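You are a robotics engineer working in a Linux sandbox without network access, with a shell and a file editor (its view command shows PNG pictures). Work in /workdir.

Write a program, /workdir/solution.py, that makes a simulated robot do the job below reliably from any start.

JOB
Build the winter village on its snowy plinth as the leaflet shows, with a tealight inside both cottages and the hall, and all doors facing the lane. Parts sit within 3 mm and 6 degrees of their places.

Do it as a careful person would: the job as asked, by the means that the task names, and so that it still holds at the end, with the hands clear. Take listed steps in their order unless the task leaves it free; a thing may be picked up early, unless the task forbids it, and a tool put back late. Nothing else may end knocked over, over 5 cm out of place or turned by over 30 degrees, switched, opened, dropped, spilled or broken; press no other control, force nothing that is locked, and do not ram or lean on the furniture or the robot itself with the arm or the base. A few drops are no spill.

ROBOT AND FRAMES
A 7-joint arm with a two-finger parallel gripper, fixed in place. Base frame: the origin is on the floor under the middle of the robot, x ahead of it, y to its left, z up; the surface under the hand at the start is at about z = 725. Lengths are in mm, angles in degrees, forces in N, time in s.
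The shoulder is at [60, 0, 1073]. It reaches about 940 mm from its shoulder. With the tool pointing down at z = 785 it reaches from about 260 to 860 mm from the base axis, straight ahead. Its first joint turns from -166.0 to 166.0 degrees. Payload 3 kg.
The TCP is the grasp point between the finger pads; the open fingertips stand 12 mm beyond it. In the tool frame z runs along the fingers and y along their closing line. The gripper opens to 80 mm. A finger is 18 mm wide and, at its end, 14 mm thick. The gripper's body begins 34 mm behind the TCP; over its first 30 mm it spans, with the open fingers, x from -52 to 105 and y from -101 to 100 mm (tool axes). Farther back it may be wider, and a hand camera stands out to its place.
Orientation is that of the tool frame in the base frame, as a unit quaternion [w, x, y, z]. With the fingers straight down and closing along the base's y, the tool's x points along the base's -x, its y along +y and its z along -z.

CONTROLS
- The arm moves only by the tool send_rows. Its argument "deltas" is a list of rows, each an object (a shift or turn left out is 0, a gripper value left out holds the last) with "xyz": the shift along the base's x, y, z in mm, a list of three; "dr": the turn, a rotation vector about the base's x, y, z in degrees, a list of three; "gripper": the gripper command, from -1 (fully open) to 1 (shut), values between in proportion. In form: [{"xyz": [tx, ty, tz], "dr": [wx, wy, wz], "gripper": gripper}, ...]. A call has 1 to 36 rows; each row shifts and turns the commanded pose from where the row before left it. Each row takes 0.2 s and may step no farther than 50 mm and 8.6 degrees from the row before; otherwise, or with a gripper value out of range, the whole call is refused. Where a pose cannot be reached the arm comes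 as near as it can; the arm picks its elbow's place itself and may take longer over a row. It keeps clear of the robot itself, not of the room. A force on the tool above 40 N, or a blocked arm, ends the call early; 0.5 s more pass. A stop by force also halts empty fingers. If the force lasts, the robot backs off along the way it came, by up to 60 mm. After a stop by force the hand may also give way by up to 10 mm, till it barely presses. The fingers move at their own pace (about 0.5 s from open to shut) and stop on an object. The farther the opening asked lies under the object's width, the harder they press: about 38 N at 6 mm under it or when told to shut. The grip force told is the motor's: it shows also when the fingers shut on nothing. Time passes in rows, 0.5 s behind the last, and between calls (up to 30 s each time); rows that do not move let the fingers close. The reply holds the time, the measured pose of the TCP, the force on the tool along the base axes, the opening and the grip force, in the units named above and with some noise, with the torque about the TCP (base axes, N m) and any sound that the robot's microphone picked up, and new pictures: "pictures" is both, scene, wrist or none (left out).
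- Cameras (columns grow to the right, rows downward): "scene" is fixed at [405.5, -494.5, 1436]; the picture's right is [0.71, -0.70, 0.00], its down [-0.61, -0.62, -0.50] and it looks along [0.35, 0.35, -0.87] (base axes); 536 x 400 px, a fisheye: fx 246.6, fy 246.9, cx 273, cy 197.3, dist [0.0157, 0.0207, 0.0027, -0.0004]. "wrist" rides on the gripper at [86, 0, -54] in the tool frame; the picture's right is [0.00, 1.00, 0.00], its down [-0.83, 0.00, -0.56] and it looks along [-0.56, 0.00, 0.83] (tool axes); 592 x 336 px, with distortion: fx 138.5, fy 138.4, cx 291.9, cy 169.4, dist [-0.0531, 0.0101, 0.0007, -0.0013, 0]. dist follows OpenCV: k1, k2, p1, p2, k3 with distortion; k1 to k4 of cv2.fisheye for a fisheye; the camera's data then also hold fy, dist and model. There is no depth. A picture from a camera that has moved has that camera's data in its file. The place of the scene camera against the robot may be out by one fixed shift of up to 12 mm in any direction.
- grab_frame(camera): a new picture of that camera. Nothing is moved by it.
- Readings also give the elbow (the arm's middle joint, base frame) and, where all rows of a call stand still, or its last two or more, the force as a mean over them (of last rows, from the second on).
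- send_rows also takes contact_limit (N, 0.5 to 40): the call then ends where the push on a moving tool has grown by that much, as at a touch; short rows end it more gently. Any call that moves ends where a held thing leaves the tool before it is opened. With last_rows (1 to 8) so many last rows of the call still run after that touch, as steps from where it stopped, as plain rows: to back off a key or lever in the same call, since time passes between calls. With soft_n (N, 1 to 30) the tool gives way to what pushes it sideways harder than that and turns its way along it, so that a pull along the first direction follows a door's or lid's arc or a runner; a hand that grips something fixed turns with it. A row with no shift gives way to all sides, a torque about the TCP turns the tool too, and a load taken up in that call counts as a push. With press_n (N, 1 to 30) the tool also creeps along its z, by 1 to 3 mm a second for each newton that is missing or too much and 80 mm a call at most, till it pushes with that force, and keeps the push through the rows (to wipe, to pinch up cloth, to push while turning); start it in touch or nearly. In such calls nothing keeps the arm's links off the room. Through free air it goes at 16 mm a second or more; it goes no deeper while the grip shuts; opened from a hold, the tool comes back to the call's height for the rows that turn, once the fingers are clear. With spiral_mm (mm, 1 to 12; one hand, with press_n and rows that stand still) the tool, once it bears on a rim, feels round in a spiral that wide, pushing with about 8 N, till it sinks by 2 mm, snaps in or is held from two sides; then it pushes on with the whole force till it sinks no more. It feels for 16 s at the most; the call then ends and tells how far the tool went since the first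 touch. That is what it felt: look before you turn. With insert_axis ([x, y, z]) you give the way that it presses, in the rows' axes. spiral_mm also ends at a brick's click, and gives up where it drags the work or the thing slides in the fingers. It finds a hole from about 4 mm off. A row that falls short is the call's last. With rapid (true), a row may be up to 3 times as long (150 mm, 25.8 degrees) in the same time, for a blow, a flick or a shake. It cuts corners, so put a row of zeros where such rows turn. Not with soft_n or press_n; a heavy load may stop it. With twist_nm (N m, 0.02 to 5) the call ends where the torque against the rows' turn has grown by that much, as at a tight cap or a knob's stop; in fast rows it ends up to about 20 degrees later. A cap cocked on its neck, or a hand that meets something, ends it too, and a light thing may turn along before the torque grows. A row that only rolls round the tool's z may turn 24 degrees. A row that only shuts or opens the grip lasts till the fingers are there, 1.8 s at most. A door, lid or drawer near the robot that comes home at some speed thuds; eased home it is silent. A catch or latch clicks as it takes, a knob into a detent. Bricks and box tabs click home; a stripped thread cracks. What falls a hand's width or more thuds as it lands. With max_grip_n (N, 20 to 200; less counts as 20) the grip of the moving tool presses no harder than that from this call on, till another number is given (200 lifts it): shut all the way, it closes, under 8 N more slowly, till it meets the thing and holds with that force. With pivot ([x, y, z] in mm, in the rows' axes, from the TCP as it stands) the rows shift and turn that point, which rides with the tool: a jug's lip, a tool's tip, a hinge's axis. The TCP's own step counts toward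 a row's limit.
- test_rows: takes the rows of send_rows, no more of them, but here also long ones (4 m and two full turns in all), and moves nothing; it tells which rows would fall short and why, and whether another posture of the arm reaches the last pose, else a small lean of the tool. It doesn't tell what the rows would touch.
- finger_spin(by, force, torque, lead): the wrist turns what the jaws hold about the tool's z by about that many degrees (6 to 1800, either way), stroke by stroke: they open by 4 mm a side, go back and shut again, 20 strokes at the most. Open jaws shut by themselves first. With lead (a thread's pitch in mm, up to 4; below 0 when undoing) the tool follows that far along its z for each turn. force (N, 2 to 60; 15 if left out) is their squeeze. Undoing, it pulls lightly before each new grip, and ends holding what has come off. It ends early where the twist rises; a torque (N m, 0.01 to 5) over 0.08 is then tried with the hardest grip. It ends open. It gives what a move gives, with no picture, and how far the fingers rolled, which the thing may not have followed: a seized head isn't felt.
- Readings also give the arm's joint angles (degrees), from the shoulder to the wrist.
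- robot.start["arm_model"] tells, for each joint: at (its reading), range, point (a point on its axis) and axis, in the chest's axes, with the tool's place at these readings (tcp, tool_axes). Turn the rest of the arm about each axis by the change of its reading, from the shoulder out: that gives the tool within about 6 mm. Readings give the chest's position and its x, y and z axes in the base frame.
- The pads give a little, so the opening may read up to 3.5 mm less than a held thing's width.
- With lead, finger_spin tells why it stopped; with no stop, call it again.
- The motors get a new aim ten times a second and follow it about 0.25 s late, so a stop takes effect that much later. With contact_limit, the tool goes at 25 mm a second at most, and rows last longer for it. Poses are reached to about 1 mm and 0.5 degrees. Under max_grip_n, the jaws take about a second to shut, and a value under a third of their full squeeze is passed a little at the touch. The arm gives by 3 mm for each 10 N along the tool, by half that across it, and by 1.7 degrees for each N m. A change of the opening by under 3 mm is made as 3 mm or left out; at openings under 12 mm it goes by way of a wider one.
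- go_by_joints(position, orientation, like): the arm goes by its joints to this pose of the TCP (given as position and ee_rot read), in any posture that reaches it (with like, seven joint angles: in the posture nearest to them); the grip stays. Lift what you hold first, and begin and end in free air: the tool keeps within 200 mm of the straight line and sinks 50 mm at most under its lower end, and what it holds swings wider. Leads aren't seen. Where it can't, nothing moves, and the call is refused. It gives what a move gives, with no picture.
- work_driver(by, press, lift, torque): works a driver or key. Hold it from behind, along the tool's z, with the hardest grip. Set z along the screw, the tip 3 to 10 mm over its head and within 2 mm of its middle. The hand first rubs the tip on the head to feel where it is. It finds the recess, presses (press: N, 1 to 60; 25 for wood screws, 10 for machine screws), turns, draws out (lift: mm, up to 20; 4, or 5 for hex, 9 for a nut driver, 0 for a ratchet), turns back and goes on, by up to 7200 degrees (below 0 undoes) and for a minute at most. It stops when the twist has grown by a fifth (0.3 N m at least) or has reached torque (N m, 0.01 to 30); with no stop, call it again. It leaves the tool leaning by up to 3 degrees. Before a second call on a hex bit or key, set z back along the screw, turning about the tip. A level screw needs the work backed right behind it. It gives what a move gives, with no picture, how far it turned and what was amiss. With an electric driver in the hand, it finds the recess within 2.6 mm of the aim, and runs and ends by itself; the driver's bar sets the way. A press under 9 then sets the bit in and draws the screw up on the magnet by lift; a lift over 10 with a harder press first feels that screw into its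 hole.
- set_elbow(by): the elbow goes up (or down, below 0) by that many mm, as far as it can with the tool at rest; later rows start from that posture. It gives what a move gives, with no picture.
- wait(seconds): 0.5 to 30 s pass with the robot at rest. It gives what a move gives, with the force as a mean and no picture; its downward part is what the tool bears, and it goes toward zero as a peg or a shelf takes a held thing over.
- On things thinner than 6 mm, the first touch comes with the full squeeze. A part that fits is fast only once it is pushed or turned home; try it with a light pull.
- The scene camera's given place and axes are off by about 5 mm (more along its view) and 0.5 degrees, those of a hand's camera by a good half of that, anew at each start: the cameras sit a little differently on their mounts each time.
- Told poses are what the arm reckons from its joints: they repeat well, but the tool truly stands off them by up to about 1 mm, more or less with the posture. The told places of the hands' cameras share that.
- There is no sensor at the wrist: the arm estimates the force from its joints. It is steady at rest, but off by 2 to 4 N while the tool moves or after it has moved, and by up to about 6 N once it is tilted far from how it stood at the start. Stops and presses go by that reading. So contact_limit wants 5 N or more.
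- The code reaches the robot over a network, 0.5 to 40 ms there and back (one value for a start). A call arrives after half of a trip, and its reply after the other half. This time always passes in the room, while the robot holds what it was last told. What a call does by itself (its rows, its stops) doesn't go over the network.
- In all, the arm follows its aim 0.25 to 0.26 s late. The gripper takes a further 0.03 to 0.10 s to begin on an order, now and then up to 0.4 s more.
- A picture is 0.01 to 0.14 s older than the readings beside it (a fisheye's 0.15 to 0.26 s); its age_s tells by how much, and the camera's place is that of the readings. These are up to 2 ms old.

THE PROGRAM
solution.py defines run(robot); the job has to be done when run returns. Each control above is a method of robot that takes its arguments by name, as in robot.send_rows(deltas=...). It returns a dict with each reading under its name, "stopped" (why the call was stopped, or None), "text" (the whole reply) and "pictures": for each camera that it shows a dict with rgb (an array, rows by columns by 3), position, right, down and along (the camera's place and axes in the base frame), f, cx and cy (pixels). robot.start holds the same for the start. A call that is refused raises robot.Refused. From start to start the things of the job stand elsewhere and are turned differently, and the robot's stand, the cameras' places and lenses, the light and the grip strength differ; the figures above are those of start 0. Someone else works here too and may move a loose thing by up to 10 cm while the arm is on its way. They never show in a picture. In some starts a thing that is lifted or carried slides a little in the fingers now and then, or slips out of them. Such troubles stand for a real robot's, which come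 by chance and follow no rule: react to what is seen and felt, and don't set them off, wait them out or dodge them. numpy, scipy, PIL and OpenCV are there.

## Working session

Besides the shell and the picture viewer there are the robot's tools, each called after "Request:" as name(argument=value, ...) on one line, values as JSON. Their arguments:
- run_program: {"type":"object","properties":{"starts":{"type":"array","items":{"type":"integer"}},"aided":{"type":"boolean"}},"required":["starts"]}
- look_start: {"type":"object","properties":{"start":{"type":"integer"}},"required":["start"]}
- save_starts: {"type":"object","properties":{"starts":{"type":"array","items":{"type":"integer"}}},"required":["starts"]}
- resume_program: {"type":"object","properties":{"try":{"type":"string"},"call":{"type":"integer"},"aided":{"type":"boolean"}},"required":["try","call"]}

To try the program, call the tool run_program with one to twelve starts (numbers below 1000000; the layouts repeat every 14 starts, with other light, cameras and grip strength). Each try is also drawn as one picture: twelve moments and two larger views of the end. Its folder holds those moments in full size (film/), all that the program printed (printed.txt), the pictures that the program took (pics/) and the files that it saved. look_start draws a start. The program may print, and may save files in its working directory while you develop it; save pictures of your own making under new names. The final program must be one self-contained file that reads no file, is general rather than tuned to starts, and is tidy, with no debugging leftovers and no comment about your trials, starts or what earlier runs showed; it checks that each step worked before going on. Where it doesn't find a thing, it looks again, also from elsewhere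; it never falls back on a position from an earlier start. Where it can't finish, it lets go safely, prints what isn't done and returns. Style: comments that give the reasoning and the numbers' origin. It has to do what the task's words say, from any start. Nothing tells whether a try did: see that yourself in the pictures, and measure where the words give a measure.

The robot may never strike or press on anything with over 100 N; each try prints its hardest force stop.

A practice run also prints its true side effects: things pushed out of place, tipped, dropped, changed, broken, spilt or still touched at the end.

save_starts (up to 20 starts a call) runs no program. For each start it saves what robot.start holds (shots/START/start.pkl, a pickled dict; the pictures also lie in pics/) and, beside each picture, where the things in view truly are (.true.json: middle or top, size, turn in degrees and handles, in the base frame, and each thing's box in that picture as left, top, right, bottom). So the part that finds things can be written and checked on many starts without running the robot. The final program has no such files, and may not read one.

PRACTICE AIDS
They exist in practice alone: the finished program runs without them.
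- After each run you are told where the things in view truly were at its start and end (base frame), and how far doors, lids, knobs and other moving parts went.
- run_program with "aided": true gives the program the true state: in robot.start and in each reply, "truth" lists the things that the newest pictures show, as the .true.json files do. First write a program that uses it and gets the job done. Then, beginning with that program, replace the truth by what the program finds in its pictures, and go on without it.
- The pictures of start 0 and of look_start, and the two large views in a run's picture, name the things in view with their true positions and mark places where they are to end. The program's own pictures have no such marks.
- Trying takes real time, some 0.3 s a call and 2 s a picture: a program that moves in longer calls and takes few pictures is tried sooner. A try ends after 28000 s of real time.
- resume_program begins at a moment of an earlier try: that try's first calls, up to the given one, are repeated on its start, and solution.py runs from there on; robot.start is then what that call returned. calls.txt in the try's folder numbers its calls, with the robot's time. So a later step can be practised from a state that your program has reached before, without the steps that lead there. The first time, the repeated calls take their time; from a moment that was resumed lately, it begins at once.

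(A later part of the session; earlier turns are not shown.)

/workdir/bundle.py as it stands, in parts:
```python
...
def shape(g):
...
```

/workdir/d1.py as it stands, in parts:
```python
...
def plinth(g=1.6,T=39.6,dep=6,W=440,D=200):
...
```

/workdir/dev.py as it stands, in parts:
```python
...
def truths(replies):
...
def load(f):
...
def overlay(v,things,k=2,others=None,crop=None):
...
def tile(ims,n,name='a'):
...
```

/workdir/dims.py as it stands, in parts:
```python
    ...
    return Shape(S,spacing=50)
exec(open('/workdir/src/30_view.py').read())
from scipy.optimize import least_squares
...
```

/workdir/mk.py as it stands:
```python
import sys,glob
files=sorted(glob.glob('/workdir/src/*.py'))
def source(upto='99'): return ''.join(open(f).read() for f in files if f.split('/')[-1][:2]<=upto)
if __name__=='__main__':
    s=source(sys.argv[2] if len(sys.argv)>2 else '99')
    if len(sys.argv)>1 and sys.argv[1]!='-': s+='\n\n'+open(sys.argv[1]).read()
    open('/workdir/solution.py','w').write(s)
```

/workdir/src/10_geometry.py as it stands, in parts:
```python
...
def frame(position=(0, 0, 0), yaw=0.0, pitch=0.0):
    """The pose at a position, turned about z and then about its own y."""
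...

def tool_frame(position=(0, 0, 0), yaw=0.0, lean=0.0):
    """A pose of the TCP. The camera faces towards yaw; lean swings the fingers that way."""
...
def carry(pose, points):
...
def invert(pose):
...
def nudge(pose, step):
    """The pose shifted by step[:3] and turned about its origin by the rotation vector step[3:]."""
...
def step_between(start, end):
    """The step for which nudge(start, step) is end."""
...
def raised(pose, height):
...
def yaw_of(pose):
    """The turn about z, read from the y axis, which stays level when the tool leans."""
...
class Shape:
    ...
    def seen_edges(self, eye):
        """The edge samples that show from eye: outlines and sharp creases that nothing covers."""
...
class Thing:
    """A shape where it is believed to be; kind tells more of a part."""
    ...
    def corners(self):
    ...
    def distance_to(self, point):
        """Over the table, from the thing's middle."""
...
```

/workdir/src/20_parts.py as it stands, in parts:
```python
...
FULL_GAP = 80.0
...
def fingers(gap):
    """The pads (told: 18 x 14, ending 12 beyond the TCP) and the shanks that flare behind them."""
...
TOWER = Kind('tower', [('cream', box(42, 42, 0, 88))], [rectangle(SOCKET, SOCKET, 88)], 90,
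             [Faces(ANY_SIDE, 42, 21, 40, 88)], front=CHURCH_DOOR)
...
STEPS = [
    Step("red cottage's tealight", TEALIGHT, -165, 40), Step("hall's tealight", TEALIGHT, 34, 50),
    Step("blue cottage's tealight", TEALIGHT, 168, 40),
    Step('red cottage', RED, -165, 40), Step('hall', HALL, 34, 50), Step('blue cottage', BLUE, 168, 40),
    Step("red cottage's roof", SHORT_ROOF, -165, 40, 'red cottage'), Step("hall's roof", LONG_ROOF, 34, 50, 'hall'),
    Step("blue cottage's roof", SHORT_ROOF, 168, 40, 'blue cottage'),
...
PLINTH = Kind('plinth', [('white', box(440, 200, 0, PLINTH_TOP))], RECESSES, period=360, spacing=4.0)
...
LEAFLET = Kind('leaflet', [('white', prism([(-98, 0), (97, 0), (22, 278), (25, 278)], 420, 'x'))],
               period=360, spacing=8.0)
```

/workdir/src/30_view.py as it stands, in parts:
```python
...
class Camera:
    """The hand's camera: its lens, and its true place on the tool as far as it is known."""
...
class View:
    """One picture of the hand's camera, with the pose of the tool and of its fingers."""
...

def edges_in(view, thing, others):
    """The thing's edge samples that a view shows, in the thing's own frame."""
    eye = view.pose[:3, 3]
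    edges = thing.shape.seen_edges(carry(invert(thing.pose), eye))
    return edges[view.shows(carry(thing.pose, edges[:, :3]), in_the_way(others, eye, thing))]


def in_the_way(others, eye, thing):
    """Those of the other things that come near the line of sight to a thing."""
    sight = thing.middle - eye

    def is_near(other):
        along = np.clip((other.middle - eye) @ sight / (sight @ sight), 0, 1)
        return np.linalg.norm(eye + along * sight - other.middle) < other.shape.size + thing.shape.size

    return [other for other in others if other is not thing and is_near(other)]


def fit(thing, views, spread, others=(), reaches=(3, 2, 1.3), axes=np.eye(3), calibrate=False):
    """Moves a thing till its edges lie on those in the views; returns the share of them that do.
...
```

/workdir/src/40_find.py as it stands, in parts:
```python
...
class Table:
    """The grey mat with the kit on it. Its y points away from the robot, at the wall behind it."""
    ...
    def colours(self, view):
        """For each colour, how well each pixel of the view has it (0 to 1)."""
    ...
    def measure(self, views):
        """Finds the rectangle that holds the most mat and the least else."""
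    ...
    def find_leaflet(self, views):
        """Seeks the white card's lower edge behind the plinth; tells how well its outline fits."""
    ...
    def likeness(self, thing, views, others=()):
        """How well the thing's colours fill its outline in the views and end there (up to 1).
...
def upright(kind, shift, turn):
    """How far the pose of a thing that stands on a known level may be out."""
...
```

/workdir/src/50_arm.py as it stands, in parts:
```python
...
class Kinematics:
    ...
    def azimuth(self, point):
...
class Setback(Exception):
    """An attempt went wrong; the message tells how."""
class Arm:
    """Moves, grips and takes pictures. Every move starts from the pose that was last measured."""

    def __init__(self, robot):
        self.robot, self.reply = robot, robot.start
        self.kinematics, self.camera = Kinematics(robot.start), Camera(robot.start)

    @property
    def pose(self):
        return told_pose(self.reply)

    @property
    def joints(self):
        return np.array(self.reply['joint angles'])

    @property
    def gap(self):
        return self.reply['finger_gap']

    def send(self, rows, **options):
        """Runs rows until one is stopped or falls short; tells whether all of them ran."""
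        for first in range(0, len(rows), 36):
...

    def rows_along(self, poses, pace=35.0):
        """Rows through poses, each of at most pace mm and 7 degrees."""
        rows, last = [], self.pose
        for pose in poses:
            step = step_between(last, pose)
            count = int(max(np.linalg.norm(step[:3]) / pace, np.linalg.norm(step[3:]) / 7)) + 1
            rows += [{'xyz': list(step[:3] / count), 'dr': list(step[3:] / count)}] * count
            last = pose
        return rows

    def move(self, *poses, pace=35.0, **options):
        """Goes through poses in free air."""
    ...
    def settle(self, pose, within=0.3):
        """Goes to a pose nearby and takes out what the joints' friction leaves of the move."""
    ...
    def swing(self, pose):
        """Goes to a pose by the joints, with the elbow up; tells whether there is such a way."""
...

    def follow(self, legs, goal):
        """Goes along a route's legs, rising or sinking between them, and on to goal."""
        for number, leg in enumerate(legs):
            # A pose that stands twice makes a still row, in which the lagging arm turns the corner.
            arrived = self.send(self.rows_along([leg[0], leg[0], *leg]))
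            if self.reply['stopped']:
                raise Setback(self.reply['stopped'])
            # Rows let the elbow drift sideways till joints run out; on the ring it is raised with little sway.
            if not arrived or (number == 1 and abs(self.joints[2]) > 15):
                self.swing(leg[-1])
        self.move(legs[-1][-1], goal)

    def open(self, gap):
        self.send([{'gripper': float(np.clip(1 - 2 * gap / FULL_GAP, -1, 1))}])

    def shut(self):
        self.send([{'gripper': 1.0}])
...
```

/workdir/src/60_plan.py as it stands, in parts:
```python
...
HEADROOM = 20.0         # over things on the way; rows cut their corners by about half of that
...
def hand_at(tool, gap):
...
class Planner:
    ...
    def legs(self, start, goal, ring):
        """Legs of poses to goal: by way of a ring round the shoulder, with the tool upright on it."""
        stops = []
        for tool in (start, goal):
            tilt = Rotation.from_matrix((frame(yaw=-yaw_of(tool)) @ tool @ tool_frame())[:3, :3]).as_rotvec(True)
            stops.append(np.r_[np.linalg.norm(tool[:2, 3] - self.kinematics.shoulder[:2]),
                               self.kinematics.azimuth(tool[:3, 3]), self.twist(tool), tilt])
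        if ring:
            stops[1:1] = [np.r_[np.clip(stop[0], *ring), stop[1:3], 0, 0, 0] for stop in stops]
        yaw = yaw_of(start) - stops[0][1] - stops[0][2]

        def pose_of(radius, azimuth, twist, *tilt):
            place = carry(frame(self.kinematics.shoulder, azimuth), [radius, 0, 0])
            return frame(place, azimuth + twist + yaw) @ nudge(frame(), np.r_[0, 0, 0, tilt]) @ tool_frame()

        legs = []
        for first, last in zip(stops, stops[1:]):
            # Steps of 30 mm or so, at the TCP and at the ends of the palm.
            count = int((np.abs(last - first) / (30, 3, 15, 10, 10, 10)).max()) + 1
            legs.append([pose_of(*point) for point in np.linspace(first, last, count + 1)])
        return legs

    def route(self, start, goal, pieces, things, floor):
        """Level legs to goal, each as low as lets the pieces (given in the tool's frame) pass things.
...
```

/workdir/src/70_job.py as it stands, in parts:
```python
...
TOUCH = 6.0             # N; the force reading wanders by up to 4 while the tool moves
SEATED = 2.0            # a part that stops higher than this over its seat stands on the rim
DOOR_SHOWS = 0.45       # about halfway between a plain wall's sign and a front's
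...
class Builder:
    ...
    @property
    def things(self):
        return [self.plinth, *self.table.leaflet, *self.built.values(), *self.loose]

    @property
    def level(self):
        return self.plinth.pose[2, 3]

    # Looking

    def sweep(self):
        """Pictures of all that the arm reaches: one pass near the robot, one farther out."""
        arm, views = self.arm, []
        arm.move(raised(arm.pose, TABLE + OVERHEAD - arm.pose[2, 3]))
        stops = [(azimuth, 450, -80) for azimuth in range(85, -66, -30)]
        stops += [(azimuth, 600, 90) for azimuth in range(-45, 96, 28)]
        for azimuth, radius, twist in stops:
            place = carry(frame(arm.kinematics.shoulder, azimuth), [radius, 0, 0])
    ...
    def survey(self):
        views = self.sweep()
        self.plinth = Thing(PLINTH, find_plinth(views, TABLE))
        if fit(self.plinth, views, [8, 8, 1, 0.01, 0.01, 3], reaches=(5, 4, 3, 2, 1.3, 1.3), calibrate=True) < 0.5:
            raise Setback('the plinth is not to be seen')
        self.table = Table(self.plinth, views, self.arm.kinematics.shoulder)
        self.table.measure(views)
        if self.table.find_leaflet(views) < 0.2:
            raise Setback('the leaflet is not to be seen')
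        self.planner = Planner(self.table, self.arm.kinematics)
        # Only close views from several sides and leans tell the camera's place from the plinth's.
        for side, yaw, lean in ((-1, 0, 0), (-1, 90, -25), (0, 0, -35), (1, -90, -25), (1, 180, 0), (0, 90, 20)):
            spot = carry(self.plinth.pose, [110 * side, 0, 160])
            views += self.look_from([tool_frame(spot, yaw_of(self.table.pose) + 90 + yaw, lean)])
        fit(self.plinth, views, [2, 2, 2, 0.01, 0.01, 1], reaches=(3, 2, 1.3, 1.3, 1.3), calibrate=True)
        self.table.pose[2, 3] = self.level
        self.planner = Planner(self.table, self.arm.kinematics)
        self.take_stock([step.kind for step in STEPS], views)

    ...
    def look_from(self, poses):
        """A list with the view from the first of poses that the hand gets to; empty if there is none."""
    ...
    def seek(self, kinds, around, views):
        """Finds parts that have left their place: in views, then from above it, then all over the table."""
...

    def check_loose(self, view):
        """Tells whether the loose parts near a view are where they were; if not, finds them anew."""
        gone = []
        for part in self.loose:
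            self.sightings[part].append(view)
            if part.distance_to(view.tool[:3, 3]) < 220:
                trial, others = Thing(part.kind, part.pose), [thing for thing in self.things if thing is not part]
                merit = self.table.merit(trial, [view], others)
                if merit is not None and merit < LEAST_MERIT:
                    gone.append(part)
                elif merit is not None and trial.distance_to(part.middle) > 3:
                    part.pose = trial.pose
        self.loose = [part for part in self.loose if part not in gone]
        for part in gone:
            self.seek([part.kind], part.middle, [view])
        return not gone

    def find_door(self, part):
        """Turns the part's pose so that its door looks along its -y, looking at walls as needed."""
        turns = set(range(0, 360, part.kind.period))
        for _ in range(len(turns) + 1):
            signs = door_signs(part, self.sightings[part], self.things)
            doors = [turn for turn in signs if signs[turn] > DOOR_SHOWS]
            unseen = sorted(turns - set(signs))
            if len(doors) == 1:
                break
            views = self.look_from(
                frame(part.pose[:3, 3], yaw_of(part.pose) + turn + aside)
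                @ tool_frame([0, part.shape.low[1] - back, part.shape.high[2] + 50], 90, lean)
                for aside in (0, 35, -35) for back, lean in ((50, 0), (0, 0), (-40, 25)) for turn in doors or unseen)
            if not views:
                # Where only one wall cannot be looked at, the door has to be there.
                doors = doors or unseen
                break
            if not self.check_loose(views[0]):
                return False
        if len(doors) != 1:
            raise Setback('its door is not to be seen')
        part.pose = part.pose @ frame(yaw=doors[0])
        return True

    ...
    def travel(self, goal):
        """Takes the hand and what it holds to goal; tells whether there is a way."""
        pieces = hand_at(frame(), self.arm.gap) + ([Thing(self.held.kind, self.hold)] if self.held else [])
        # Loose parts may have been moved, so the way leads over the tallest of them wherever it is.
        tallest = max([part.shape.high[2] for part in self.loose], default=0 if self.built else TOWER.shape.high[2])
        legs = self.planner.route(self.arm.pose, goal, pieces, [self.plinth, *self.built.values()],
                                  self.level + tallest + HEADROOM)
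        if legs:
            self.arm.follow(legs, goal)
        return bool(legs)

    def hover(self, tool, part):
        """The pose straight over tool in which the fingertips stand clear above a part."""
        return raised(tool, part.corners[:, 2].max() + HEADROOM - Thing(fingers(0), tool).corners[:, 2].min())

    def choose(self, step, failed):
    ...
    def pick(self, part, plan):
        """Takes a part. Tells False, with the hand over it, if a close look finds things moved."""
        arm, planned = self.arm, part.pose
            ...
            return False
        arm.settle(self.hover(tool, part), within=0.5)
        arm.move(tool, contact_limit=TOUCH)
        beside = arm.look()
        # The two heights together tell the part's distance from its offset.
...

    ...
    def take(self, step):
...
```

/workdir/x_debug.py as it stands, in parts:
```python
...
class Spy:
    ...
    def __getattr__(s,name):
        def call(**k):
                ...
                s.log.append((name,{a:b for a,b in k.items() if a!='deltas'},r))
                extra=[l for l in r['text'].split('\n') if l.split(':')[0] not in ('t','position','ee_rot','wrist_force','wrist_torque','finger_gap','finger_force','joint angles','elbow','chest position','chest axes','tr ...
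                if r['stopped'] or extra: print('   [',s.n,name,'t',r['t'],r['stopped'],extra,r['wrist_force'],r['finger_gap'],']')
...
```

```bash
cd /workdir; cat runs/016_start1/printed.txt | cut -c1-260
```

```text
   [ 1 send_rows t 0.8 None ["joints allow a turn about the tool's z of: [110.0, -270.0]"] [0.0, 0.0, 0.1] 80.0 ]
   [ 3 send_rows t 4.2 None ["joints allow a turn about the tool's z of: [40.0, -320.0]"] [2.1, -1.8, 0.2] 80.0 ]
   [ 5 send_rows t 6.7 None ["joints allow a turn about the tool's z of: [40.0, -330.0]"] [0.2, -0.1, 0.3] 80.0 ]
   [ 7 send_rows t 9.8 None ["joints allow a turn about the tool's z of: [40.0, -330.0]"] [-1.1, -1.2, 0.4] 80.0 ]
   [ 9 send_rows t 12.9 None ["joints allow a turn about the tool's z of: [40.0, -330.0]"] [0.0, 0.0, -0.2] 80.0 ]
   [ 11 send_rows t 15.2 None ["joints allow a turn about the tool's z of: [40.0, -330.0]"] [-0.7, -1.8, -0.8] 80.0 ]
   [ 13 send_rows t 17.6 None ["joints allow a turn about the tool's z of: [40.0, -330.0]"] [-0.7, 0.3, 0.7] 80.0 ]
   [ 15 send_rows t 23.1 None ["joints allow a turn about the tool's z of: [210.0, -120.0]"] [0.3, -1.9, 0.1] 80.0 ]
   [ 17 send_rows t 26.9 None ["joints allow a turn about the tool's z of: [210.0, -120.0]"] [-0.4, -0.6, -0.2] 80.0 ]
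   [ 19 send_rows t 30.7 None ["joints allow a turn about the tool's z of: [210.0, -120.0]"] [-0.3, -0.7, 0.2] 80.0 ]
   [ 21 send_rows t 33.1 None ["joints allow a turn about the tool's z of: [210.0, -120.0]"] [0.7, -1.3, 0.0] 80.0 ]
   [ 23 send_rows t 35.6 None ["joints allow a turn about the tool's z of: [210.0, -120.0]"] [0.4, -0.5, 0.3] 80.0 ]
   [ 25 send_rows t 37.9 None ["joints allow a turn about the tool's z of: [210.0, -120.0]"] [0.0, -1.1, -0.6] 80.0 ]
   [ 26 send_rows t 45.2 None ["joints allow a turn about the tool's z of: [220.0, -160.0]"] [-0.3, 0.6, -0.8] 80.0 ]
   [ 27 send_rows t 51.9 None ["joints allow a turn about the tool's z of: [150.0, -260.0]"] [0.0, -0.4, -0.8] 80.0 ]
   [ 29 send_rows t 54.9 None ["joints allow a turn about the tool's z of: [150.0, -260.0]"] [-0.6, -0.6, -0.3] 80.0 ]
   [ 30 send_rows t 55.8 None ["joints allow a turn about the tool's z of: [150.0, -260.0]"] [-0.6, -0.3, -0.9] 80.0 ]
   [ 31 send_rows t 56.5 None ["joints allow a turn about the tool's z of: [150.0, -260.0]"] [-0.5, -0.2, -0.7] 80.0 ]
   [ 32 send_rows t 57.9 None ["joints allow a turn about the tool's z of: [150.0, -260.0]"] [0.3, -0.6, 0.8] 80.0 ]
   [ 33 send_rows t 61.9 None ["joints allow a turn about the tool's z of: [240.0, -170.0]"] [0.7, -2.1, -1.1] 80.0 ]
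   [ 35 send_rows t 65.3 None ["joints allow a turn about the tool's z of: [220.0, -160.0]"] [-0.4, -0.6, -1.0] 80.0 ]
   [ 36 send_rows t 66.3 None ["joints allow a turn about the tool's z of: [220.0, -160.0]"] [0.4, -1.0, -1.7] 80.0 ]
   [ 37 send_rows t 67.0 None ["joints allow a turn about the tool's z of: [220.0, -160.0]"] [-0.1, -1.1, -1.1] 80.0 ]
   [ 38 send_rows t 69.4 None ["joints allow a turn about the tool's z of: [240.0, -170.0]"] [-0.3, -0.7, 0.1] 80.0 ]
   [ 39 send_rows t 74.1 None ["joints allow a turn about the tool's z of: [160.0, -240.0]"] [0.5, 0.3, 0.9] 80.0 ]
   [ 40 send_rows t 76.8 None ["joints allow a turn about the tool's z of: [160.0, -240.0]"] [0.4, -0.2, 0.3] 80.0 ]
   [ 41 send_rows t 77.8 None ["joints allow a turn about the tool's z of: [160.0, -240.0]"] [0.9, 0.0, -0.7] 80.0 ]
   [ 42 send_rows t 78.5 None ["joints allow a turn about the tool's z of: [160.0, -240.0]"] [1.0, 0.3, -0.7] 80.0 ]
   [ 43 send_rows t 81.3 None ["joints allow a turn about the tool's z of: [160.0, -240.0]"] [0.8, -1.4, 0.1] 80.0 ]
   [ 44 send_rows t 86.0 None ["joints allow a turn about the tool's z of: [80.0, -320.0]"] [-0.7, -0.3, 0.3] 80.0 ]
   [ 46 send_rows t 90.1 None ["joints allow a turn about the tool's z of: [70.0, -310.0]"] [0.3, -0.1, -0.1] 80.0 ]
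   [ 47 send_rows t 91.0 None ["joints allow a turn about the tool's z of: [70.0, -310.0]"] [0.5, -0.6, 0.3] 80.0 ]
   [ 48 send_rows t 91.8 None ["joints allow a turn about the tool's z of: [70.0, -310.0]"] [0.5, -0.6, 0.3] 80.0 ]
   [ 49 send_rows t 94.3 None ["joints allow a turn about the tool's z of: [80.0, -320.0]"] [0.5, -1.8, 0.6] 80.0 ]
   [ 50 send_rows t 102.0 None ["joints allow a turn about the tool's z of: [240.0, -170.0]"] [-0.6, -1.0, -0.8] 80.0 ]
   [ 51 send_rows t 107.4 None ["joints allow a turn about the tool's z of: [350.0, -50.0]"] [0.1, -0.1, -0.6] 80.0 ]
   [ 53 send_rows t 110.7 None ["joints allow a turn about the tool's z of: [350.0, -50.0]"] [-0.7, 0.2, -0.4] 80.0 ]
   [ 54 send_rows t 111.7 None ["joints allow a turn about the tool's z of: [350.0, -20.0]"] [-0.1, -0.7, -1.3] 80.0 ]
   [ 55 send_rows t 112.4 None ["joints allow a turn about the tool's z of: [350.0, -20.0]"] [-0.1, -0.7, -0.7] 80.0 ]
   [ 56 send_rows t 113.8 None ["joints allow a turn about the tool's z of: [350.0, -50.0]"] [0.7, -1.0, 0.0] 80.0 ]
   [ 57 send_rows t 117.7 None ["joints allow a turn about the tool's z of: [250.0, -150.0]"] [0.9, -1.3, 0.6] 80.0 ]
   [ 58 send_rows t 119.5 None ["joints allow a turn about the tool's z of: [250.0, -90.0]"] [0.3, -0.1, -1.0] 80.0 ]
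   [ 59 send_rows t 120.4 None ["joints allow a turn about the tool's z of: [250.0, -90.0]"] [-0.7, -0.2, -0.5] 80.0 ]
   [ 60 send_rows t 121.1 None ["joints allow a turn about the tool's z of: [250.0, -90.0]"] [-0.8, -0.2, -0.3] 80.0 ]
survey 18 level 725.02 mount [ 0.5  2.6 -0.3 -0.3 -0.2  0. ] plinth err [0.1 0.2] z 0.0 yaw 0.1
   [ 61 send_rows t 139.1 None ["joints allow a turn about the tool's z of: [250.0, -150.0]"] [-0.2, -1.0, -1.3] 80.0 ]
   [ 62 send_rows t 142.6 None ["joints allow a turn about the tool's z of: [200.0, -210.0]"] [-1.1, -1.3, -1.0] 80.0 ]
   [ 64 send_rows t 146.3 None ["joints allow a turn about the tool's z of: [180.0, -190.0]"] [-0.3, -0.3, -0.8] 80.0 ]
   [ 65 send_rows t 147.4 None ["joints allow a turn about the tool's z of: [180.0, -190.0]"] [0.4, -2.0, 1.1] 80.0 ]
   [ 66 send_rows t 148.4 None ["joints allow a turn about the tool's z of: [180.0, -190.0]"] [-0.2, -1.3, 1.4] 50.0 ]
   [ 67 send_rows t 149.1 None ["joints allow a turn about the tool's z of: [180.0, -190.0]"] [-0.2, -1.3, 1.4] 50.0 ]
   [ 68 send_rows t 152.1 None ["joints allow a turn about the tool's z of: [200.0, -210.0]"] [0.6, -0.8, -0.3] 50.0 ]
   [ 69 send_rows t 156.1 None ["joints allow a turn about the tool's z of: [100.0, -310.0]"] [1.6, -0.2, 0.0] 50.0 ]
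   [ 70 send_rows t 158.4 None ["joints allow a turn about the tool's z of: [80.0, -290.0]"] [-0.7, -0.1, -0.7] 50.0 ]
   [ 71 send_rows t 159.7 None ["joints allow a turn about the tool's z of: [80.0, -290.0]"] [0.8, 0.3, 0.9] 50.0 ]
   [ 72 send_rows t 160.5 None ["joints allow a turn about the tool's z of: [80.0, -290.0]"] [0.3, -0.2, 1.1] 50.0 ]
   [ 73 send_rows t 163.3 None ["joints allow a turn about the tool's z of: [100.0, -310.0]"] [1.0, -0.7, 0.3] 50.0 ]
   [ 74 send_rows t 168.0 None ["joints allow a turn about the tool's z of: [220.0, -190.0]"] [-0.8, 0.1, -0.2] 50.0 ]
   [ 75 send_rows t 170.3 None ["joints allow a turn about the tool's z of: [200.0, -170.0]"] [0.0, -0.6, -0.4] 50.0 ]
   [ 76 send_rows t 171.7 None ["joints allow a turn about the tool's z of: [200.0, -170.0]"] [-0.3, 0.6, -1.1] 50.0 ]
   [ 77 send_rows t 172.4 None ["joints allow a turn about the tool's z of: [200.0, -170.0]"] [-0.3, 0.6, -0.9] 50.0 ]
   [ 78 send_rows t 175.2 None ["joints allow a turn about the tool's z of: [220.0, -190.0]"] [0.7, -0.6, -0.6] 50.0 ]
   [ 79 send_rows t 181.1 None ["joints allow a turn about the tool's z of: [340.0, -70.0]"] [-0.9, 0.8, 0.3] 50.0 ]
   [ 81 send_rows t 184.9 None ["joints allow a turn about the tool's z of: [330.0, -50.0]"] [-1.4, 0.2, 0.1] 50.0 ]
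   [ 82 send_rows t 186.2 None ["joints allow a turn about the tool's z of: [320.0, -50.0]"] [0.0, -0.7, -0.1] 50.0 ]
   [ 83 send_rows t 186.9 None ["joints allow a turn about the tool's z of: [320.0, -50.0]"] [0.2, -0.6, 0.0] 50.0 ]
   SEEK ['tealight'] [573.6 464.7 743. ] 18
 pick tealight call 83 False merit 0.28 lean 0 h 25 gap 50.0 of 38
   [ 84 send_rows t 190.7 None ["joints allow a turn about the tool's z of: [340.0, -70.0]"] [-0.8, -0.2, 1.2] 50.0 ]
   [ 85 send_rows t 197.9 None ["joints allow a turn about the tool's z of: [200.0, -210.0]"] [-0.3, 0.0, -0.1] 50.0 ]
   [ 87 send_rows t 201.6 None ["joints allow a turn about the tool's z of: [180.0, -190.0]"] [-0.7, -0.7, -1.2] 50.0 ]
   [ 88 send_rows t 202.7 None ["joints allow a turn about the tool's z of: [180.0, -190.0]"] [-0.8, -0.4, 0.7] 50.0 ]
   [ 89 send_rows t 203.4 None ["joints allow a turn about the tool's z of: [180.0, -190.0]"] [-1.1, -0.4, 0.2] 50.0 ]
   [ 90 send_rows t 204.2 None ["joints allow a turn about the tool's z of: [180.0, -190.0]"] [-1.1, -0.5, 0.2] 50.0 ]
   [ 91 send_rows t 207.2 None ["joints allow a turn about the tool's z of: [200.0, -210.0]"] [0.7, -0.3, 0.3] 50.0 ]
   [ 92 send_rows t 211.3 None ["joints allow a turn about the tool's z of: [100.0, -310.0]"] [0.2, -1.2, -0.1] 50.0 ]
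   [ 93 send_rows t 213.6 None ["joints allow a turn about the tool's z of: [80.0, -290.0]"] [0.1, -1.0, -0.3] 50.0 ]
   [ 94 send_rows t 215.0 None ["joints allow a turn about the tool's z of: [80.0, -290.0]"] [-0.3, 0.7, -0.5] 50.0 ]
   [ 95 send_rows t 215.7 None ["joints allow a turn about the tool's z of: [80.0, -290.0]"] [0.0, 0.7, -0.1] 50.0 ]
   [ 96 send_rows t 218.5 None ["joints allow a turn about the tool's z of: [100.0, -310.0]"] [-0.1, 1.4, -0.7] 50.0 ]
   [ 97 send_rows t 223.2 None ["joints allow a turn about the tool's z of: [220.0, -190.0]"] [1.2, -1.4, 0.8] 50.0 ]
   [ 98 send_rows t 225.6 None ["joints allow a turn about the tool's z of: [200.0, -170.0]"] [-1.8, -0.9, 0.4] 50.0 ]
   [ 99 send_rows t 226.9 None ["joints allow a turn about the tool's z of: [200.0, -170.0]"] [0.5, -0.6, -0.1] 50.0 ]
   [ 100 send_rows t 227.6 None ["joints allow a turn about the tool's z of: [200.0, -170.0]"] [0.3, -0.6, 0.1] 50.0 ]
   [ 101 send_rows t 230.4 None ["joints allow a turn about the tool's z of: [220.0, -190.0]"] [0.9, -0.5, 1.1] 50.0 ]
   [ 102 send_rows t 235.2 None ["joints allow a turn about the tool's z of: [340.0, -70.0]"] [0.3, -1.5, -0.1] 50.0 ]
   [ 104 send_rows t 238.9 None ["joints allow a turn about the tool's z of: [330.0, -50.0]"] [-1.2, 0.0, 0.1] 50.0 ]
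   [ 105 send_rows t 240.4 None ["joints allow a turn about the tool's z of: [320.0, -50.0]"] [-0.1, 0.2, -0.7] 50.0 ]
   [ 106 send_rows t 241.1 None ["joints allow a turn about the tool's z of: [320.0, -50.0]"] [0.1, 0.1, -0.9] 50.0 ]
   SEEK ['tealight'] [573.4 464.8 743. ] 18
 pick tealight call 106 False merit 0.28 lean 0 h 25 gap 50.0 of 38
   [ 107 send_rows t 244.8 None ["joints allow a turn about the tool's z of: [340.0, -70.0]"] [0.5, -0.4, 0.1] 50.0 ]
   [ 108 send_rows t 251.9 None ["joints allow a turn about the tool's z of: [200.0, -210.0]"] [0.2, -0.3, -1.5] 50.0 ]
   [ 110 send_rows t 255.7 None ["joints allow a turn about the tool's z of: [180.0, -190.0]"] [0.2, -0.2, -0.2] 50.0 ]
   [ 111 send_rows t 257.0 None ["joints allow a turn about the tool's z of: [180.0, -190.0]"] [1.0, -1.9, 0.4] 50.0 ]
   [ 112 send_rows t 257.7 None ["joints allow a turn about the tool's z of: [180.0, -190.0]"] [1.0, -1.8, 0.5] 50.0 ]
   [ 113 send_rows t 258.4 None ["joints allow a turn about the tool's z of: [180.0, -190.0]"] [1.0, -1.8, 0.5] 50.0 ]
   [ 114 send_rows t 261.4 None ["joints allow a turn about the tool's z of: [200.0, -210.0]"] [0.3, -0.9, 0.3] 50.0 ]
   [ 115 send_rows t 265.3 None ["joints allow a turn about the tool's z of: [100.0, -310.0]"] [-0.2, 0.3, 1.0] 50.0 ]
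   [ 116 send_rows t 267.6 None ["joints allow a turn about the tool's z of: [80.0, -290.0]"] [-0.4, -0.3, -0.7] 50.0 ]
   [ 117 send_rows t 269.1 None ["joints allow a turn about the tool's z of: [80.0, -290.0]"] [0.3, -1.2, -0.3] 50.0 ]
   [ 118 send_rows t 269.9 None ["joints allow a turn about the tool's z of: [80.0, -290.0]"] [0.3, -1.2, -0.4] 50.0 ]
   [ 119 send_rows t 272.6 None ["joints allow a turn about the tool's z of: [100.0, -310.0]"] [0.3, 0.4, 0.1] 50.0 ]
   [ 120 send_rows t 278.6 None ["joints allow a turn about the tool's z of: [220.0, -190.0]"] [1.7, -0.6, 2.1] 50.0 ]
   [ 121 send_rows t 280.9 None ["joints allow a turn about the tool's z of: [200.0, -170.0]"] [-0.6, -0.2, -1.0] 50.0 ]
   [ 122 send_rows t 282.2 None ["joints allow a turn about the tool's z of: [200.0, -170.0]"] [-0.2, -0.7, -0.5] 50.0 ]
   [ 123 send_rows t 283.0 None ["joints allow a turn about the tool's z of: [200.0, -170.0]"] [-0.2, -0.7, 0.0] 50.0 ]
   [ 124 send_rows t 285.8 None ["joints allow a turn about the tool's z of: [220.0, -190.0]"] [-0.1, -1.1, -0.5] 50.0 ]
   [ 125 send_rows t 291.7 None ["joints allow a turn about the tool's z of: [340.0, -70.0]"] [0.7, -1.2, 0.3] 50.0 ]
   [ 127 send_rows t 295.4 None ["joints allow a turn about the tool's z of: [330.0, -50.0]"] [0.3, -1.4, -0.1] 50.0 ]
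   [ 128 send_rows t 296.8 None ["joints allow a turn about the tool's z of: [320.0, -50.0]"] [-0.6, -0.3, 0.1] 50.0 ]
   [ 129 send_rows t 297.5 None ["joints allow a turn about the tool's z of: [320.0, -50.0]"] [-0.7, -0.3, -0.1] 50.0 ]
   SEEK ['tealight'] [573.3 464.6 743. ] 18
 pick tealight call 129 False merit 0.28 lean 0 h 25 gap 50.0 of 38
   [ 130 send_rows t 301.0 None ["joints allow a turn about the tool's z of: [340.0, -70.0]"] [-0.6, -1.2, -0.5] 50.0 ]
   [ 131 send_rows t 308.1 None ["joints allow a turn about the tool's z of: [200.0, -210.0]"] [0.5, 0.3, -0.5] 50.0 ]
   [ 133 send_rows t 311.9 None ["joints allow a turn about the tool's z of: [180.0, -190.0]"] [0.6, 0.1, -0.7] 50.0 ]
   [ 134 send_rows t 313.0 None ["joints allow a turn about the tool's z of: [180.0, -190.0]"] [-0.1, -1.9, 0.3] 50.0 ]
   [ 135 send_rows t 313.8 None ["joints allow a turn about the tool's z of: [180.0, -190.0]"] [0.0, -2.0, 0.0] 50.0 ]
   [ 136 send_rows t 314.5 None ["joints allow a turn about the tool's z of: [180.0, -190.0]"] [0.0, -1.9, -0.1] 50.0 ]
   [ 137 send_rows t 317.6 None ["joints allow a turn about the tool's z of: [200.0, -210.0]"] [1.0, -0.5, 0.1] 50.0 ]
   [ 138 send_rows t 321.5 None ["joints allow a turn about the tool's z of: [100.0, -310.0]"] [0.8, -1.0, 0.3] 50.0 ]
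   [ 139 send_rows t 323.8 None ["joints allow a turn about the tool's z of: [80.0, -290.0]"] [-0.8, -0.6, 0.5] 50.0 ]
   [ 140 send_rows t 325.2 None ["joints allow a turn about the tool's z of: [80.0, -290.0]"] [-0.5, -1.6, -0.5] 50.0 ]
   [ 141 send_rows t 325.9 None ["joints allow a turn about the tool's z of: [80.0, -290.0]"] [-0.3, -1.5, -0.6] 50.0 ]
   [ 142 send_rows t 328.7 None ["joints allow a turn about the tool's z of: [100.0, -310.0]"] [1.0, 0.5, -0.6] 50.0 ]
   [ 143 send_rows t 333.4 None ["joints allow a turn about the tool's z of: [220.0, -190.0]"] [0.3, 0.0, 0.2] 50.0 ]
   [ 144 send_rows t 335.8 None ["joints allow a turn about the tool's z of: [200.0, -170.0]"] [-0.5, -0.6, -0.4] 50.0 ]
   [ 145 send_rows t 337.1 None ["joints allow a turn about the tool's z of: [200.0, -170.0]"] [0.0, -1.7, -0.2] 50.0 ]
   [ 146 send_rows t 337.9 None ["joints allow a turn about the tool's z of: [200.0, -170.0]"] [-0.1, -1.9, 0.0] 50.0 ]
   [ 147 send_rows t 340.6 None ["joints allow a turn about the tool's z of: [220.0, -190.0]"] [-1.1, -1.0, -0.6] 50.0 ]
   [ 148 send_rows t 345.4 None ["joints allow a turn about the tool's z of: [340.0, -70.0]"] [-0.6, 0.5, 0.0] 50.0 ]
   [ 150 send_rows t 349.2 None ["joints allow a turn about the tool's z of: [330.0, -50.0]"] [0.0, 0.6, 0.0] 50.0 ]
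   [ 151 send_rows t 350.6 None ["joints allow a turn about the tool's z of: [320.0, -50.0]"] [1.0, 0.6, -0.2] 50.0 ]
   [ 152 send_rows t 351.3 None ["joints allow a turn about the tool's z of: [320.0, -50.0]"] [1.0, 0.4, -0.5] 50.0 ]
   SEEK ['tealight'] [573.5 464.8 743. ] 18
 pick tealight call 152 False merit 0.28 lean 0 h 25 gap 50.0 of 38
   [ 153 send_rows t 355.1 None ["joints allow a turn about the tool's z of: [340.0, -70.0]"] [0.3, -0.7, -0.4] 50.0 ]
   [ 154 send_rows t 362.3 None ["joints allow a turn about the tool's z of: [200.0, -210.0]"] [0.9, -1.8, 0.4] 50.0 ]
   [ 156 send_rows t 366.0 None ["joints allow a turn about the tool's z of: [180.0, -190.0]"] [0.0, -0.1, 1.6] 50.0 ]
   [ 157 send_rows t 367.1 None ["joints allow a turn about the tool's z of: [180.0, -190.0]"] [1.2, -1.0, 1.0] 50.0 ]
   [ 158 send_rows t 367.9 None ["joints allow a turn about the tool's z of: [180.0, -190.0]"] [0.9, -0.9, 0.4] 50.0 ]
   [ 159 send_rows t 368.6 None ["joints allow a turn about the tool's z of: [180.0, -190.0]"] [0.9, -0.8, 0.4] 50.0 ]
   [ 160 send_rows t 371.7 None ["joints allow a turn about the tool's z of: [200.0, -210.0]"] [1.2, 0.2, -0.6] 50.0 ]
   [ 161 send_rows t 375.6 None ["joints allow a turn about the tool's z of: [100.0, -310.0]"] [0.8, -0.4, 0.2] 50.0 ]
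   [ 162 send_rows t 378.1 None ["joints allow a turn about the tool's z of: [80.0, -290.0]"] [0.5, -0.9, -1.0] 50.0 ]
   [ 163 send_rows t 379.4 None ["joints allow a turn about the tool's z of: [80.0, -290.0]"] [0.3, 0.0, -1.1] 50.0 ]
   [ 164 send_rows t 380.2 None ["joints allow a turn about the tool's z of: [80.0, -290.0]"] [0.4, 0.2, -0.7] 50.0 ]
   [ 165 send_rows t 382.9 None ["joints allow a turn about the tool's z of: [100.0, -310.0]"] [-0.2, -0.4, -1.5] 50.0 ]
   [ 166 send_rows t 387.7 None ["joints allow a turn about the tool's z of: [220.0, -190.0]"] [0.5, -0.1, -0.2] 50.0 ]
   [ 167 send_rows t 390.0 None ["joints allow a turn about the tool's z of: [200.0, -170.0]"] [-0.8, -0.2, -0.1] 50.0 ]
   [ 168 send_rows t 391.3 None ["joints allow a turn about the tool's z of: [200.0, -170.0]"] [0.2, 0.1, -0.8] 50.0 ]
   [ 169 send_rows t 392.1 None ["joints allow a turn about the tool's z of: [200.0, -170.0]"] [0.2, 0.2, -0.4] 50.0 ]
   [ 170 send_rows t 394.9 None ["joints allow a turn about the tool's z of: [220.0, -190.0]"] [-0.4, -0.3, -0.6] 50.0 ]
   [ 171 send_rows t 399.6 None ["joints allow a turn about the tool's z of: [340.0, -70.0]"] [0.2, -1.7, 0.6] 50.0 ]
   [ 173 send_rows t 403.3 None ["joints allow a turn about the tool's z of: [330.0, -50.0]"] [0.8, -1.4, 0.0] 50.0 ]
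   [ 174 send_rows t 404.7 None ["joints allow a turn about the tool's z of: [320.0, -50.0]"] [0.1, -0.8, -1.5] 50.0 ]
   [ 175 send_rows t 405.4 None ["joints allow a turn about the tool's z of: [320.0, -50.0]"] [0.2, -0.8, -0.8] 50.0 ]
   SEEK ['tealight'] [573.5 464.8 743. ] 18
 pick tealight call 175 False merit 0.28 lean 0 h 25 gap 50.0 of 38
Traceback (most recent call last):
  File "solution.py", line 1429, in run
    try: Builder(spy).build()
         ~~~~~~~~~~~~~~~~~~^^
  File "solution.py", line 1385, in build
    self.take(step)
    ~~~~~~~~~^^^^^^
  File "solution.py", line 1380, in take
    raise Setback('it does not stay in one place')
<run_path>.Setback: it does not stay in one place
cpu 30
```

```bash
cd /workdir && sed -i "s/and 'pics\/' not in l/and 'pics\/' not in l and 'joints allow' not in l/" x_debug.py && cat > t15.py <<'E'
exec(open('dev.py').read())
st,L=pickle.load(open('runs/016_start1/log.pkl','rb'))
cam=Camera(st); cam.mount=nudge(cam.told_mount,np.array([0.5,2.6,-0.3,-0.3,-0.2,0]))
T=truths([st]+[r for _,_,r in L]); pl=[t for t in T if t.kind is PLINTH][0]; pl.pose[2,3]=725
V=[View(cam,r) for _,_,r in L if r['pictures']]
tb=Table(pl,V[:12],np.array([60,0,1073.])); tb.measure(V[:12]); tb.find_leaflet(V[:12])
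v=View(cam,L[66][2])
for t in T:
    if t.distance_to(v.tool[:3,3])<220 and t.kind not in(PLINTH,LEAFLET):
        o=[x for x in T if x is not t]; p=t.pose
        print(t.kind.name,t.middle,fit(t,[v],upright(t.kind,2,2),o),tb.likeness(t,[v],o),step_between(p,t.pose))
c=tb.colours(v)
tile([overlay(v,[],2),overlay(v,[t for t in T if t.kind is not LEAFLET],2),cv2.resize((np.dstack([c['white'],c['amber'],c['cream']])*255).astype(np.uint8),None,fx=2,fy=2)[::-1,::-1]],1)
E
python t15.py
```

```text
tealight [573.  464.  743.3] 0.7664385 0.09673780149167724 [ 0.91  1.06 -0.    0.   -0.   -0.  ]
tealight [620.  406.  743.3] 0.8280558 0.48678979868493727 [-0.61  0.42 -0.   -0.    0.    0.  ]
```

View /workdir/v/a.png

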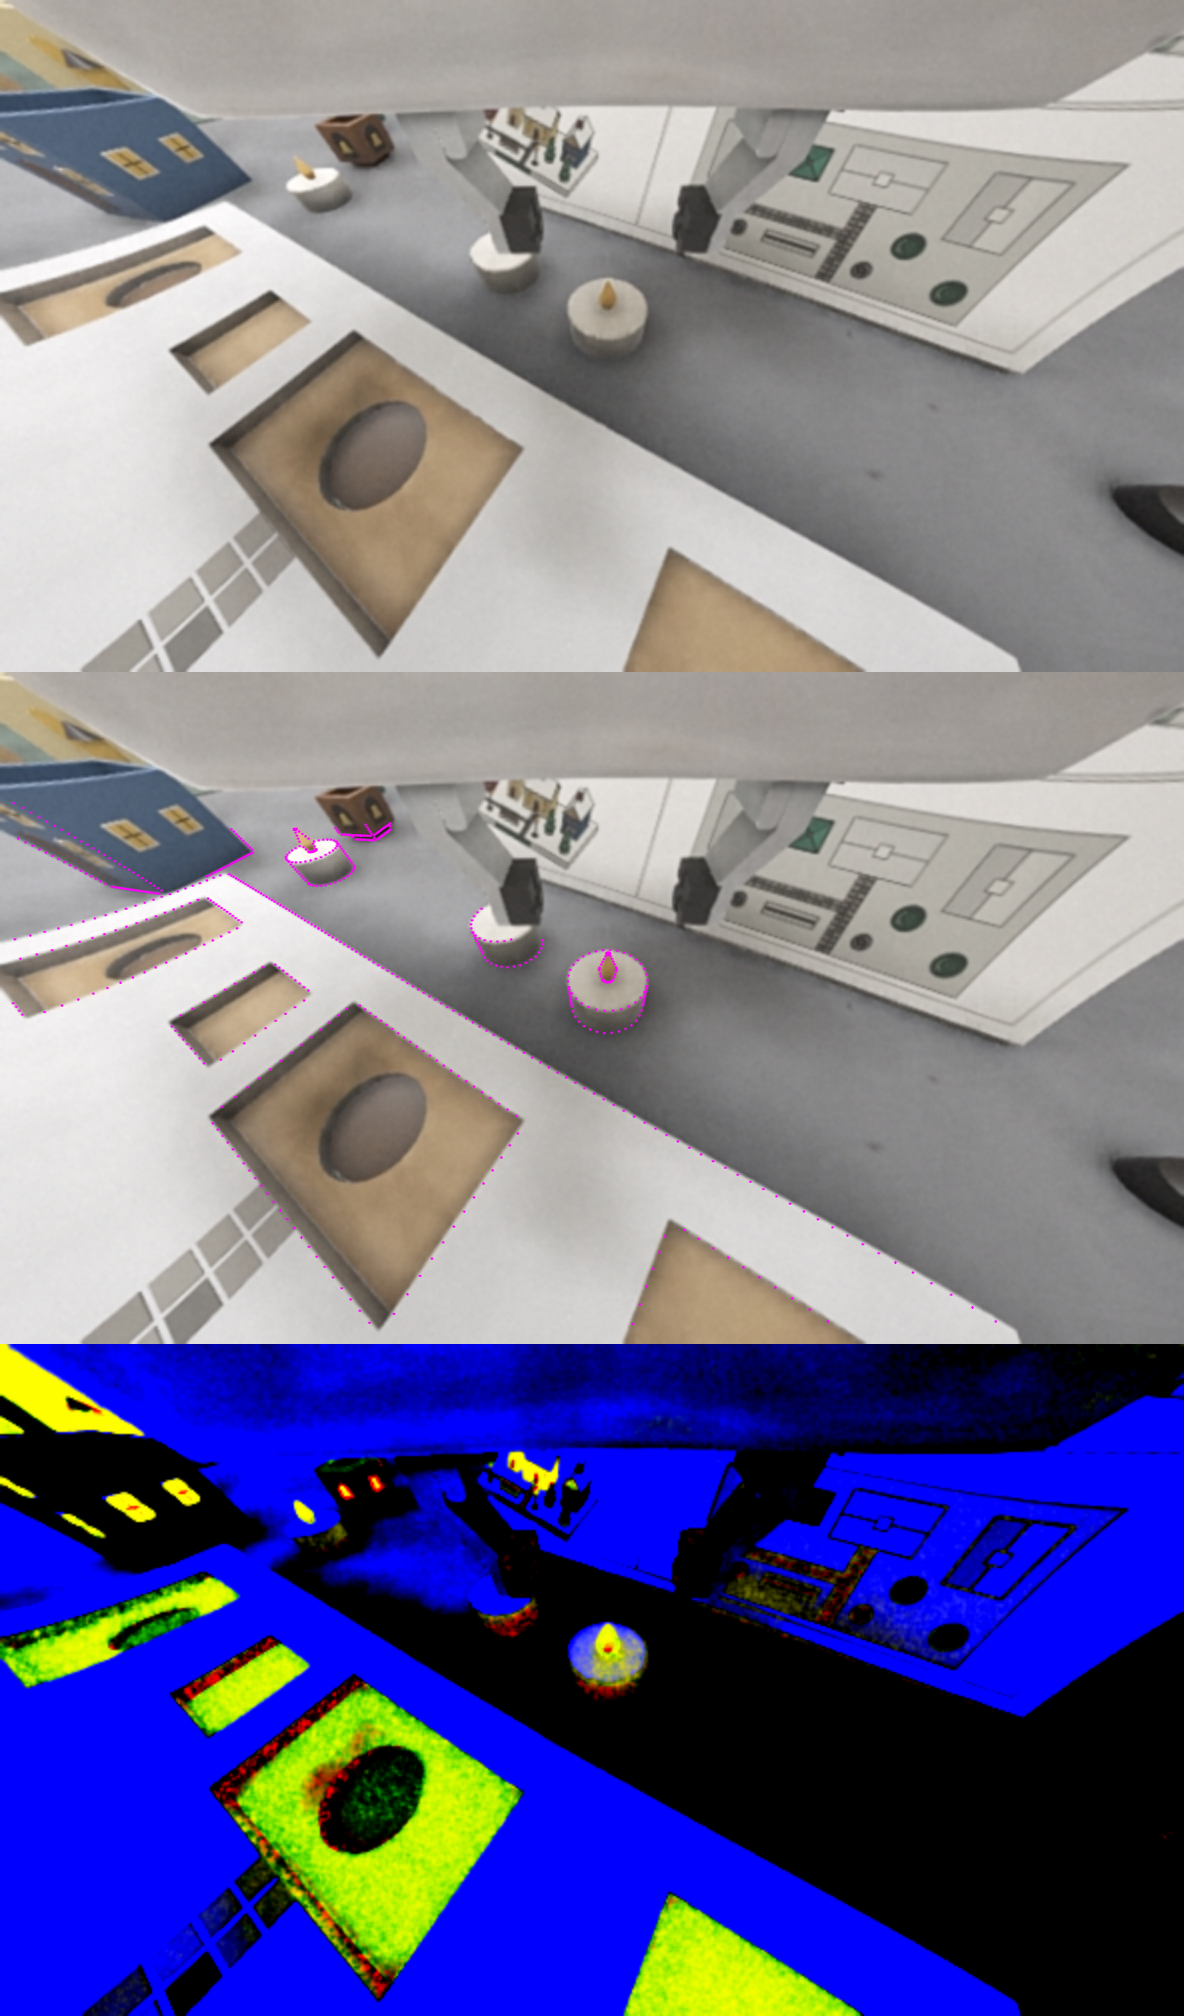

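```bash
cd /workdir && python - <<'E'
p='src/50_arm.py'; s=open(p).read()
a=s.index("    def follow(self"); b=s.index("    def open(self")
s=s[:a]+'''    def follow(self, legs, goal):
        """Goes along a route's legs, rising or sinking between them, and on to goal."""
        # A pose that stands twice makes a still row, in which the lagging arm turns the corner.
        legs = [[leg[0], *leg] for leg in legs]
        for number, poses in enumerate((sum(legs[:-1], []), legs[-1] + [legs[-1][-1], goal])):
            arrived = self.send(self.rows_along(poses))
            if self.reply['stopped']:
                raise Setback(self.reply['stopped'])
            if number == 0 and poses and (not arrived or abs(self.joints[2]) > 15):
                # Rows let the elbow drift aside till joints run out; on the ring it is raised with little sway.
                self.swing(poses[-1])
            elif not arrived:
                self.swing(legs[-1][-1])
                self.move(goal)

'''+s[b:]
s=s.replace("pace=35.0","pace=45.0").replace("at most pace mm and 7 degrees","at most pace mm and 8.4 degrees").replace("np.linalg.norm(step[3:]) / 7)","np.linalg.norm(step[3:]) / 8.4)")
open(p,'w').write(s)
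p='src/60_plan.py'; s=open(p).read()
s=s.replace('''            # Steps of 30 mm or so, at the TCP and at the ends of the palm.
            count = int((np.abs(last - first) / (30, 3, 15, 10, 10, 10)).max()) + 1
''','''            # Steps that one row can take.
            change = np.abs(last - first + (0, 0, last[1] - first[1], 0, 0, 0))
            count = int(max(np.linalg.norm(change[:2] / (43, 4.5)), np.linalg.norm(change[2:]) / 8)) + 1
''')
open(p,'w').write(s)
p='src/70_job.py'; s=open(p).read()
s=s.replace('''        for side, yaw, lean in ((-1, 0, 0), (-1, 90, -25), (0, 0, -35), (1, -90, -25), (1, 180, 0), (0, 90, 20)):
            spot = carry(self.plinth.pose, [110 * side, 0, 160])
            views += self.look_from([tool_frame(spot, yaw_of(self.table.pose) + 90 + yaw, lean)])
''','''        for side, twist, lean in ((-1, 170, 0), (-1, 90, -25), (0, 0, -35), (1, -80, -25), (1, -80, 15)):
            spot = carry(frame(self.plinth.pose[:3, 3], yaw_of(self.table.pose)), [110 * side, 0, 160])
            views += self.look_from([tool_frame(spot, self.arm.kinematics.azimuth(spot) + twist, lean)])
''')
a=s.index("    def check_loose("); b=s.index("    def find_door(")
s=s[:a]+'''    def check_loose(self, view):
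        """Tells whether the loose parts near a view are where they were; if not, finds them anew."""
        gone = []
        for part in self.loose:
            self.sightings[part].append(view)
            others = [thing for thing in self.things if thing is not part]
            if part.distance_to(view.tool[:3, 3]) < 220 and in_sight(view, part, others) > 0.6:
                trial = Thing(part.kind, part.pose)
                if fit(trial, [view], upright(part.kind, 3, 4), others, reaches=(4, 3, 2, 1.3)) < LEAST_EDGES:
                    gone.append(part)
                elif trial.distance_to(part.middle) > 3:
                    part.pose = trial.pose
        self.loose = [part for part in self.loose if part not in gone]
        for part in gone:
            self.seek([part.kind], part.middle, [view])
        return not gone

'''+s[b:]
s=s.replace('''        # Loose parts may have been moved, so the way leads over the tallest of them wherever it is.
        tallest = max([part.shape.high[2] for part in self.loose], default=0 if self.built else TOWER.shape.high[2])
        legs = self.planner.route(self.arm.pose, goal, pieces, [self.plinth, *self.built.values()],
                                  self.level + tallest + HEADROOM)
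''','''        legs = self.planner.route(self.arm.pose, goal, pieces, [self.plinth, *self.built.values()], self.floor)
''')
s=s.replace('''    # Looking
''','''    @property
    def floor(self):
        """Loose parts may be moved, so ways lead over the tallest of them wherever it stands."""
        return self.level + max(step.kind.shape.high[2] for step in STEPS[len(self.built):] or STEPS) + HEADROOM

    # Looking
''')
s=s.replace('''        """The pose straight over tool in which the fingertips stand clear above a part."""
        return raised(tool, part.corners[:, 2].max() + HEADROOM - Thing(fingers(0), tool).corners[:, 2].min())
''','''        """The pose straight over tool in which the hand stands clear above a part and all loose ones."""
        lowest = min(piece.corners[:, 2].min() for piece in hand_at(tool, FULL_GAP))
        return raised(tool, max(part.corners[:, 2].max() + HEADROOM, self.floor) - lowest)
''')
s=s.replace('''        arm.settle(self.hover(tool, part), within=0.5)
        arm.move(tool, contact_limit=TOUCH)
''','''        # Fast through what the look has shown to be free, then by feel.
        arm.move(self.hover(tool, part), raised(tool, part.corners[:, 2].max() + 15 - tool[2, 3] + 12))
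        arm.move(raised(tool, arm.pose[2, 3] - tool[2, 3]), tool, contact_limit=TOUCH)
''')
s=s.replace("SEATED = 2.0 ","LEAST_EDGES = 0.4       # of a part's edges, 0.6 to 0.9 are found where it stands\nSEATED = 2.0 ")
open(p,'w').write(s)
p='src/30_view.py'; s=open(p).read()
s=s.replace('''

def edges_in(view''','''
def edges_in(view''',1)
s=s.replace('''def in_the_way(''','''def in_sight(view, thing, others):
    """The share of the thing's edges that a view shows, of those that face it."""
    return len(edges_in(view, thing, others)) / len(thing.shape.seen_edges(carry(invert(thing.pose), view.pose[:3, 3])))


def in_the_way(''')
open(p,'w').write(s)
E
python mk.py x_debug.py
```

```text
(no output)
```

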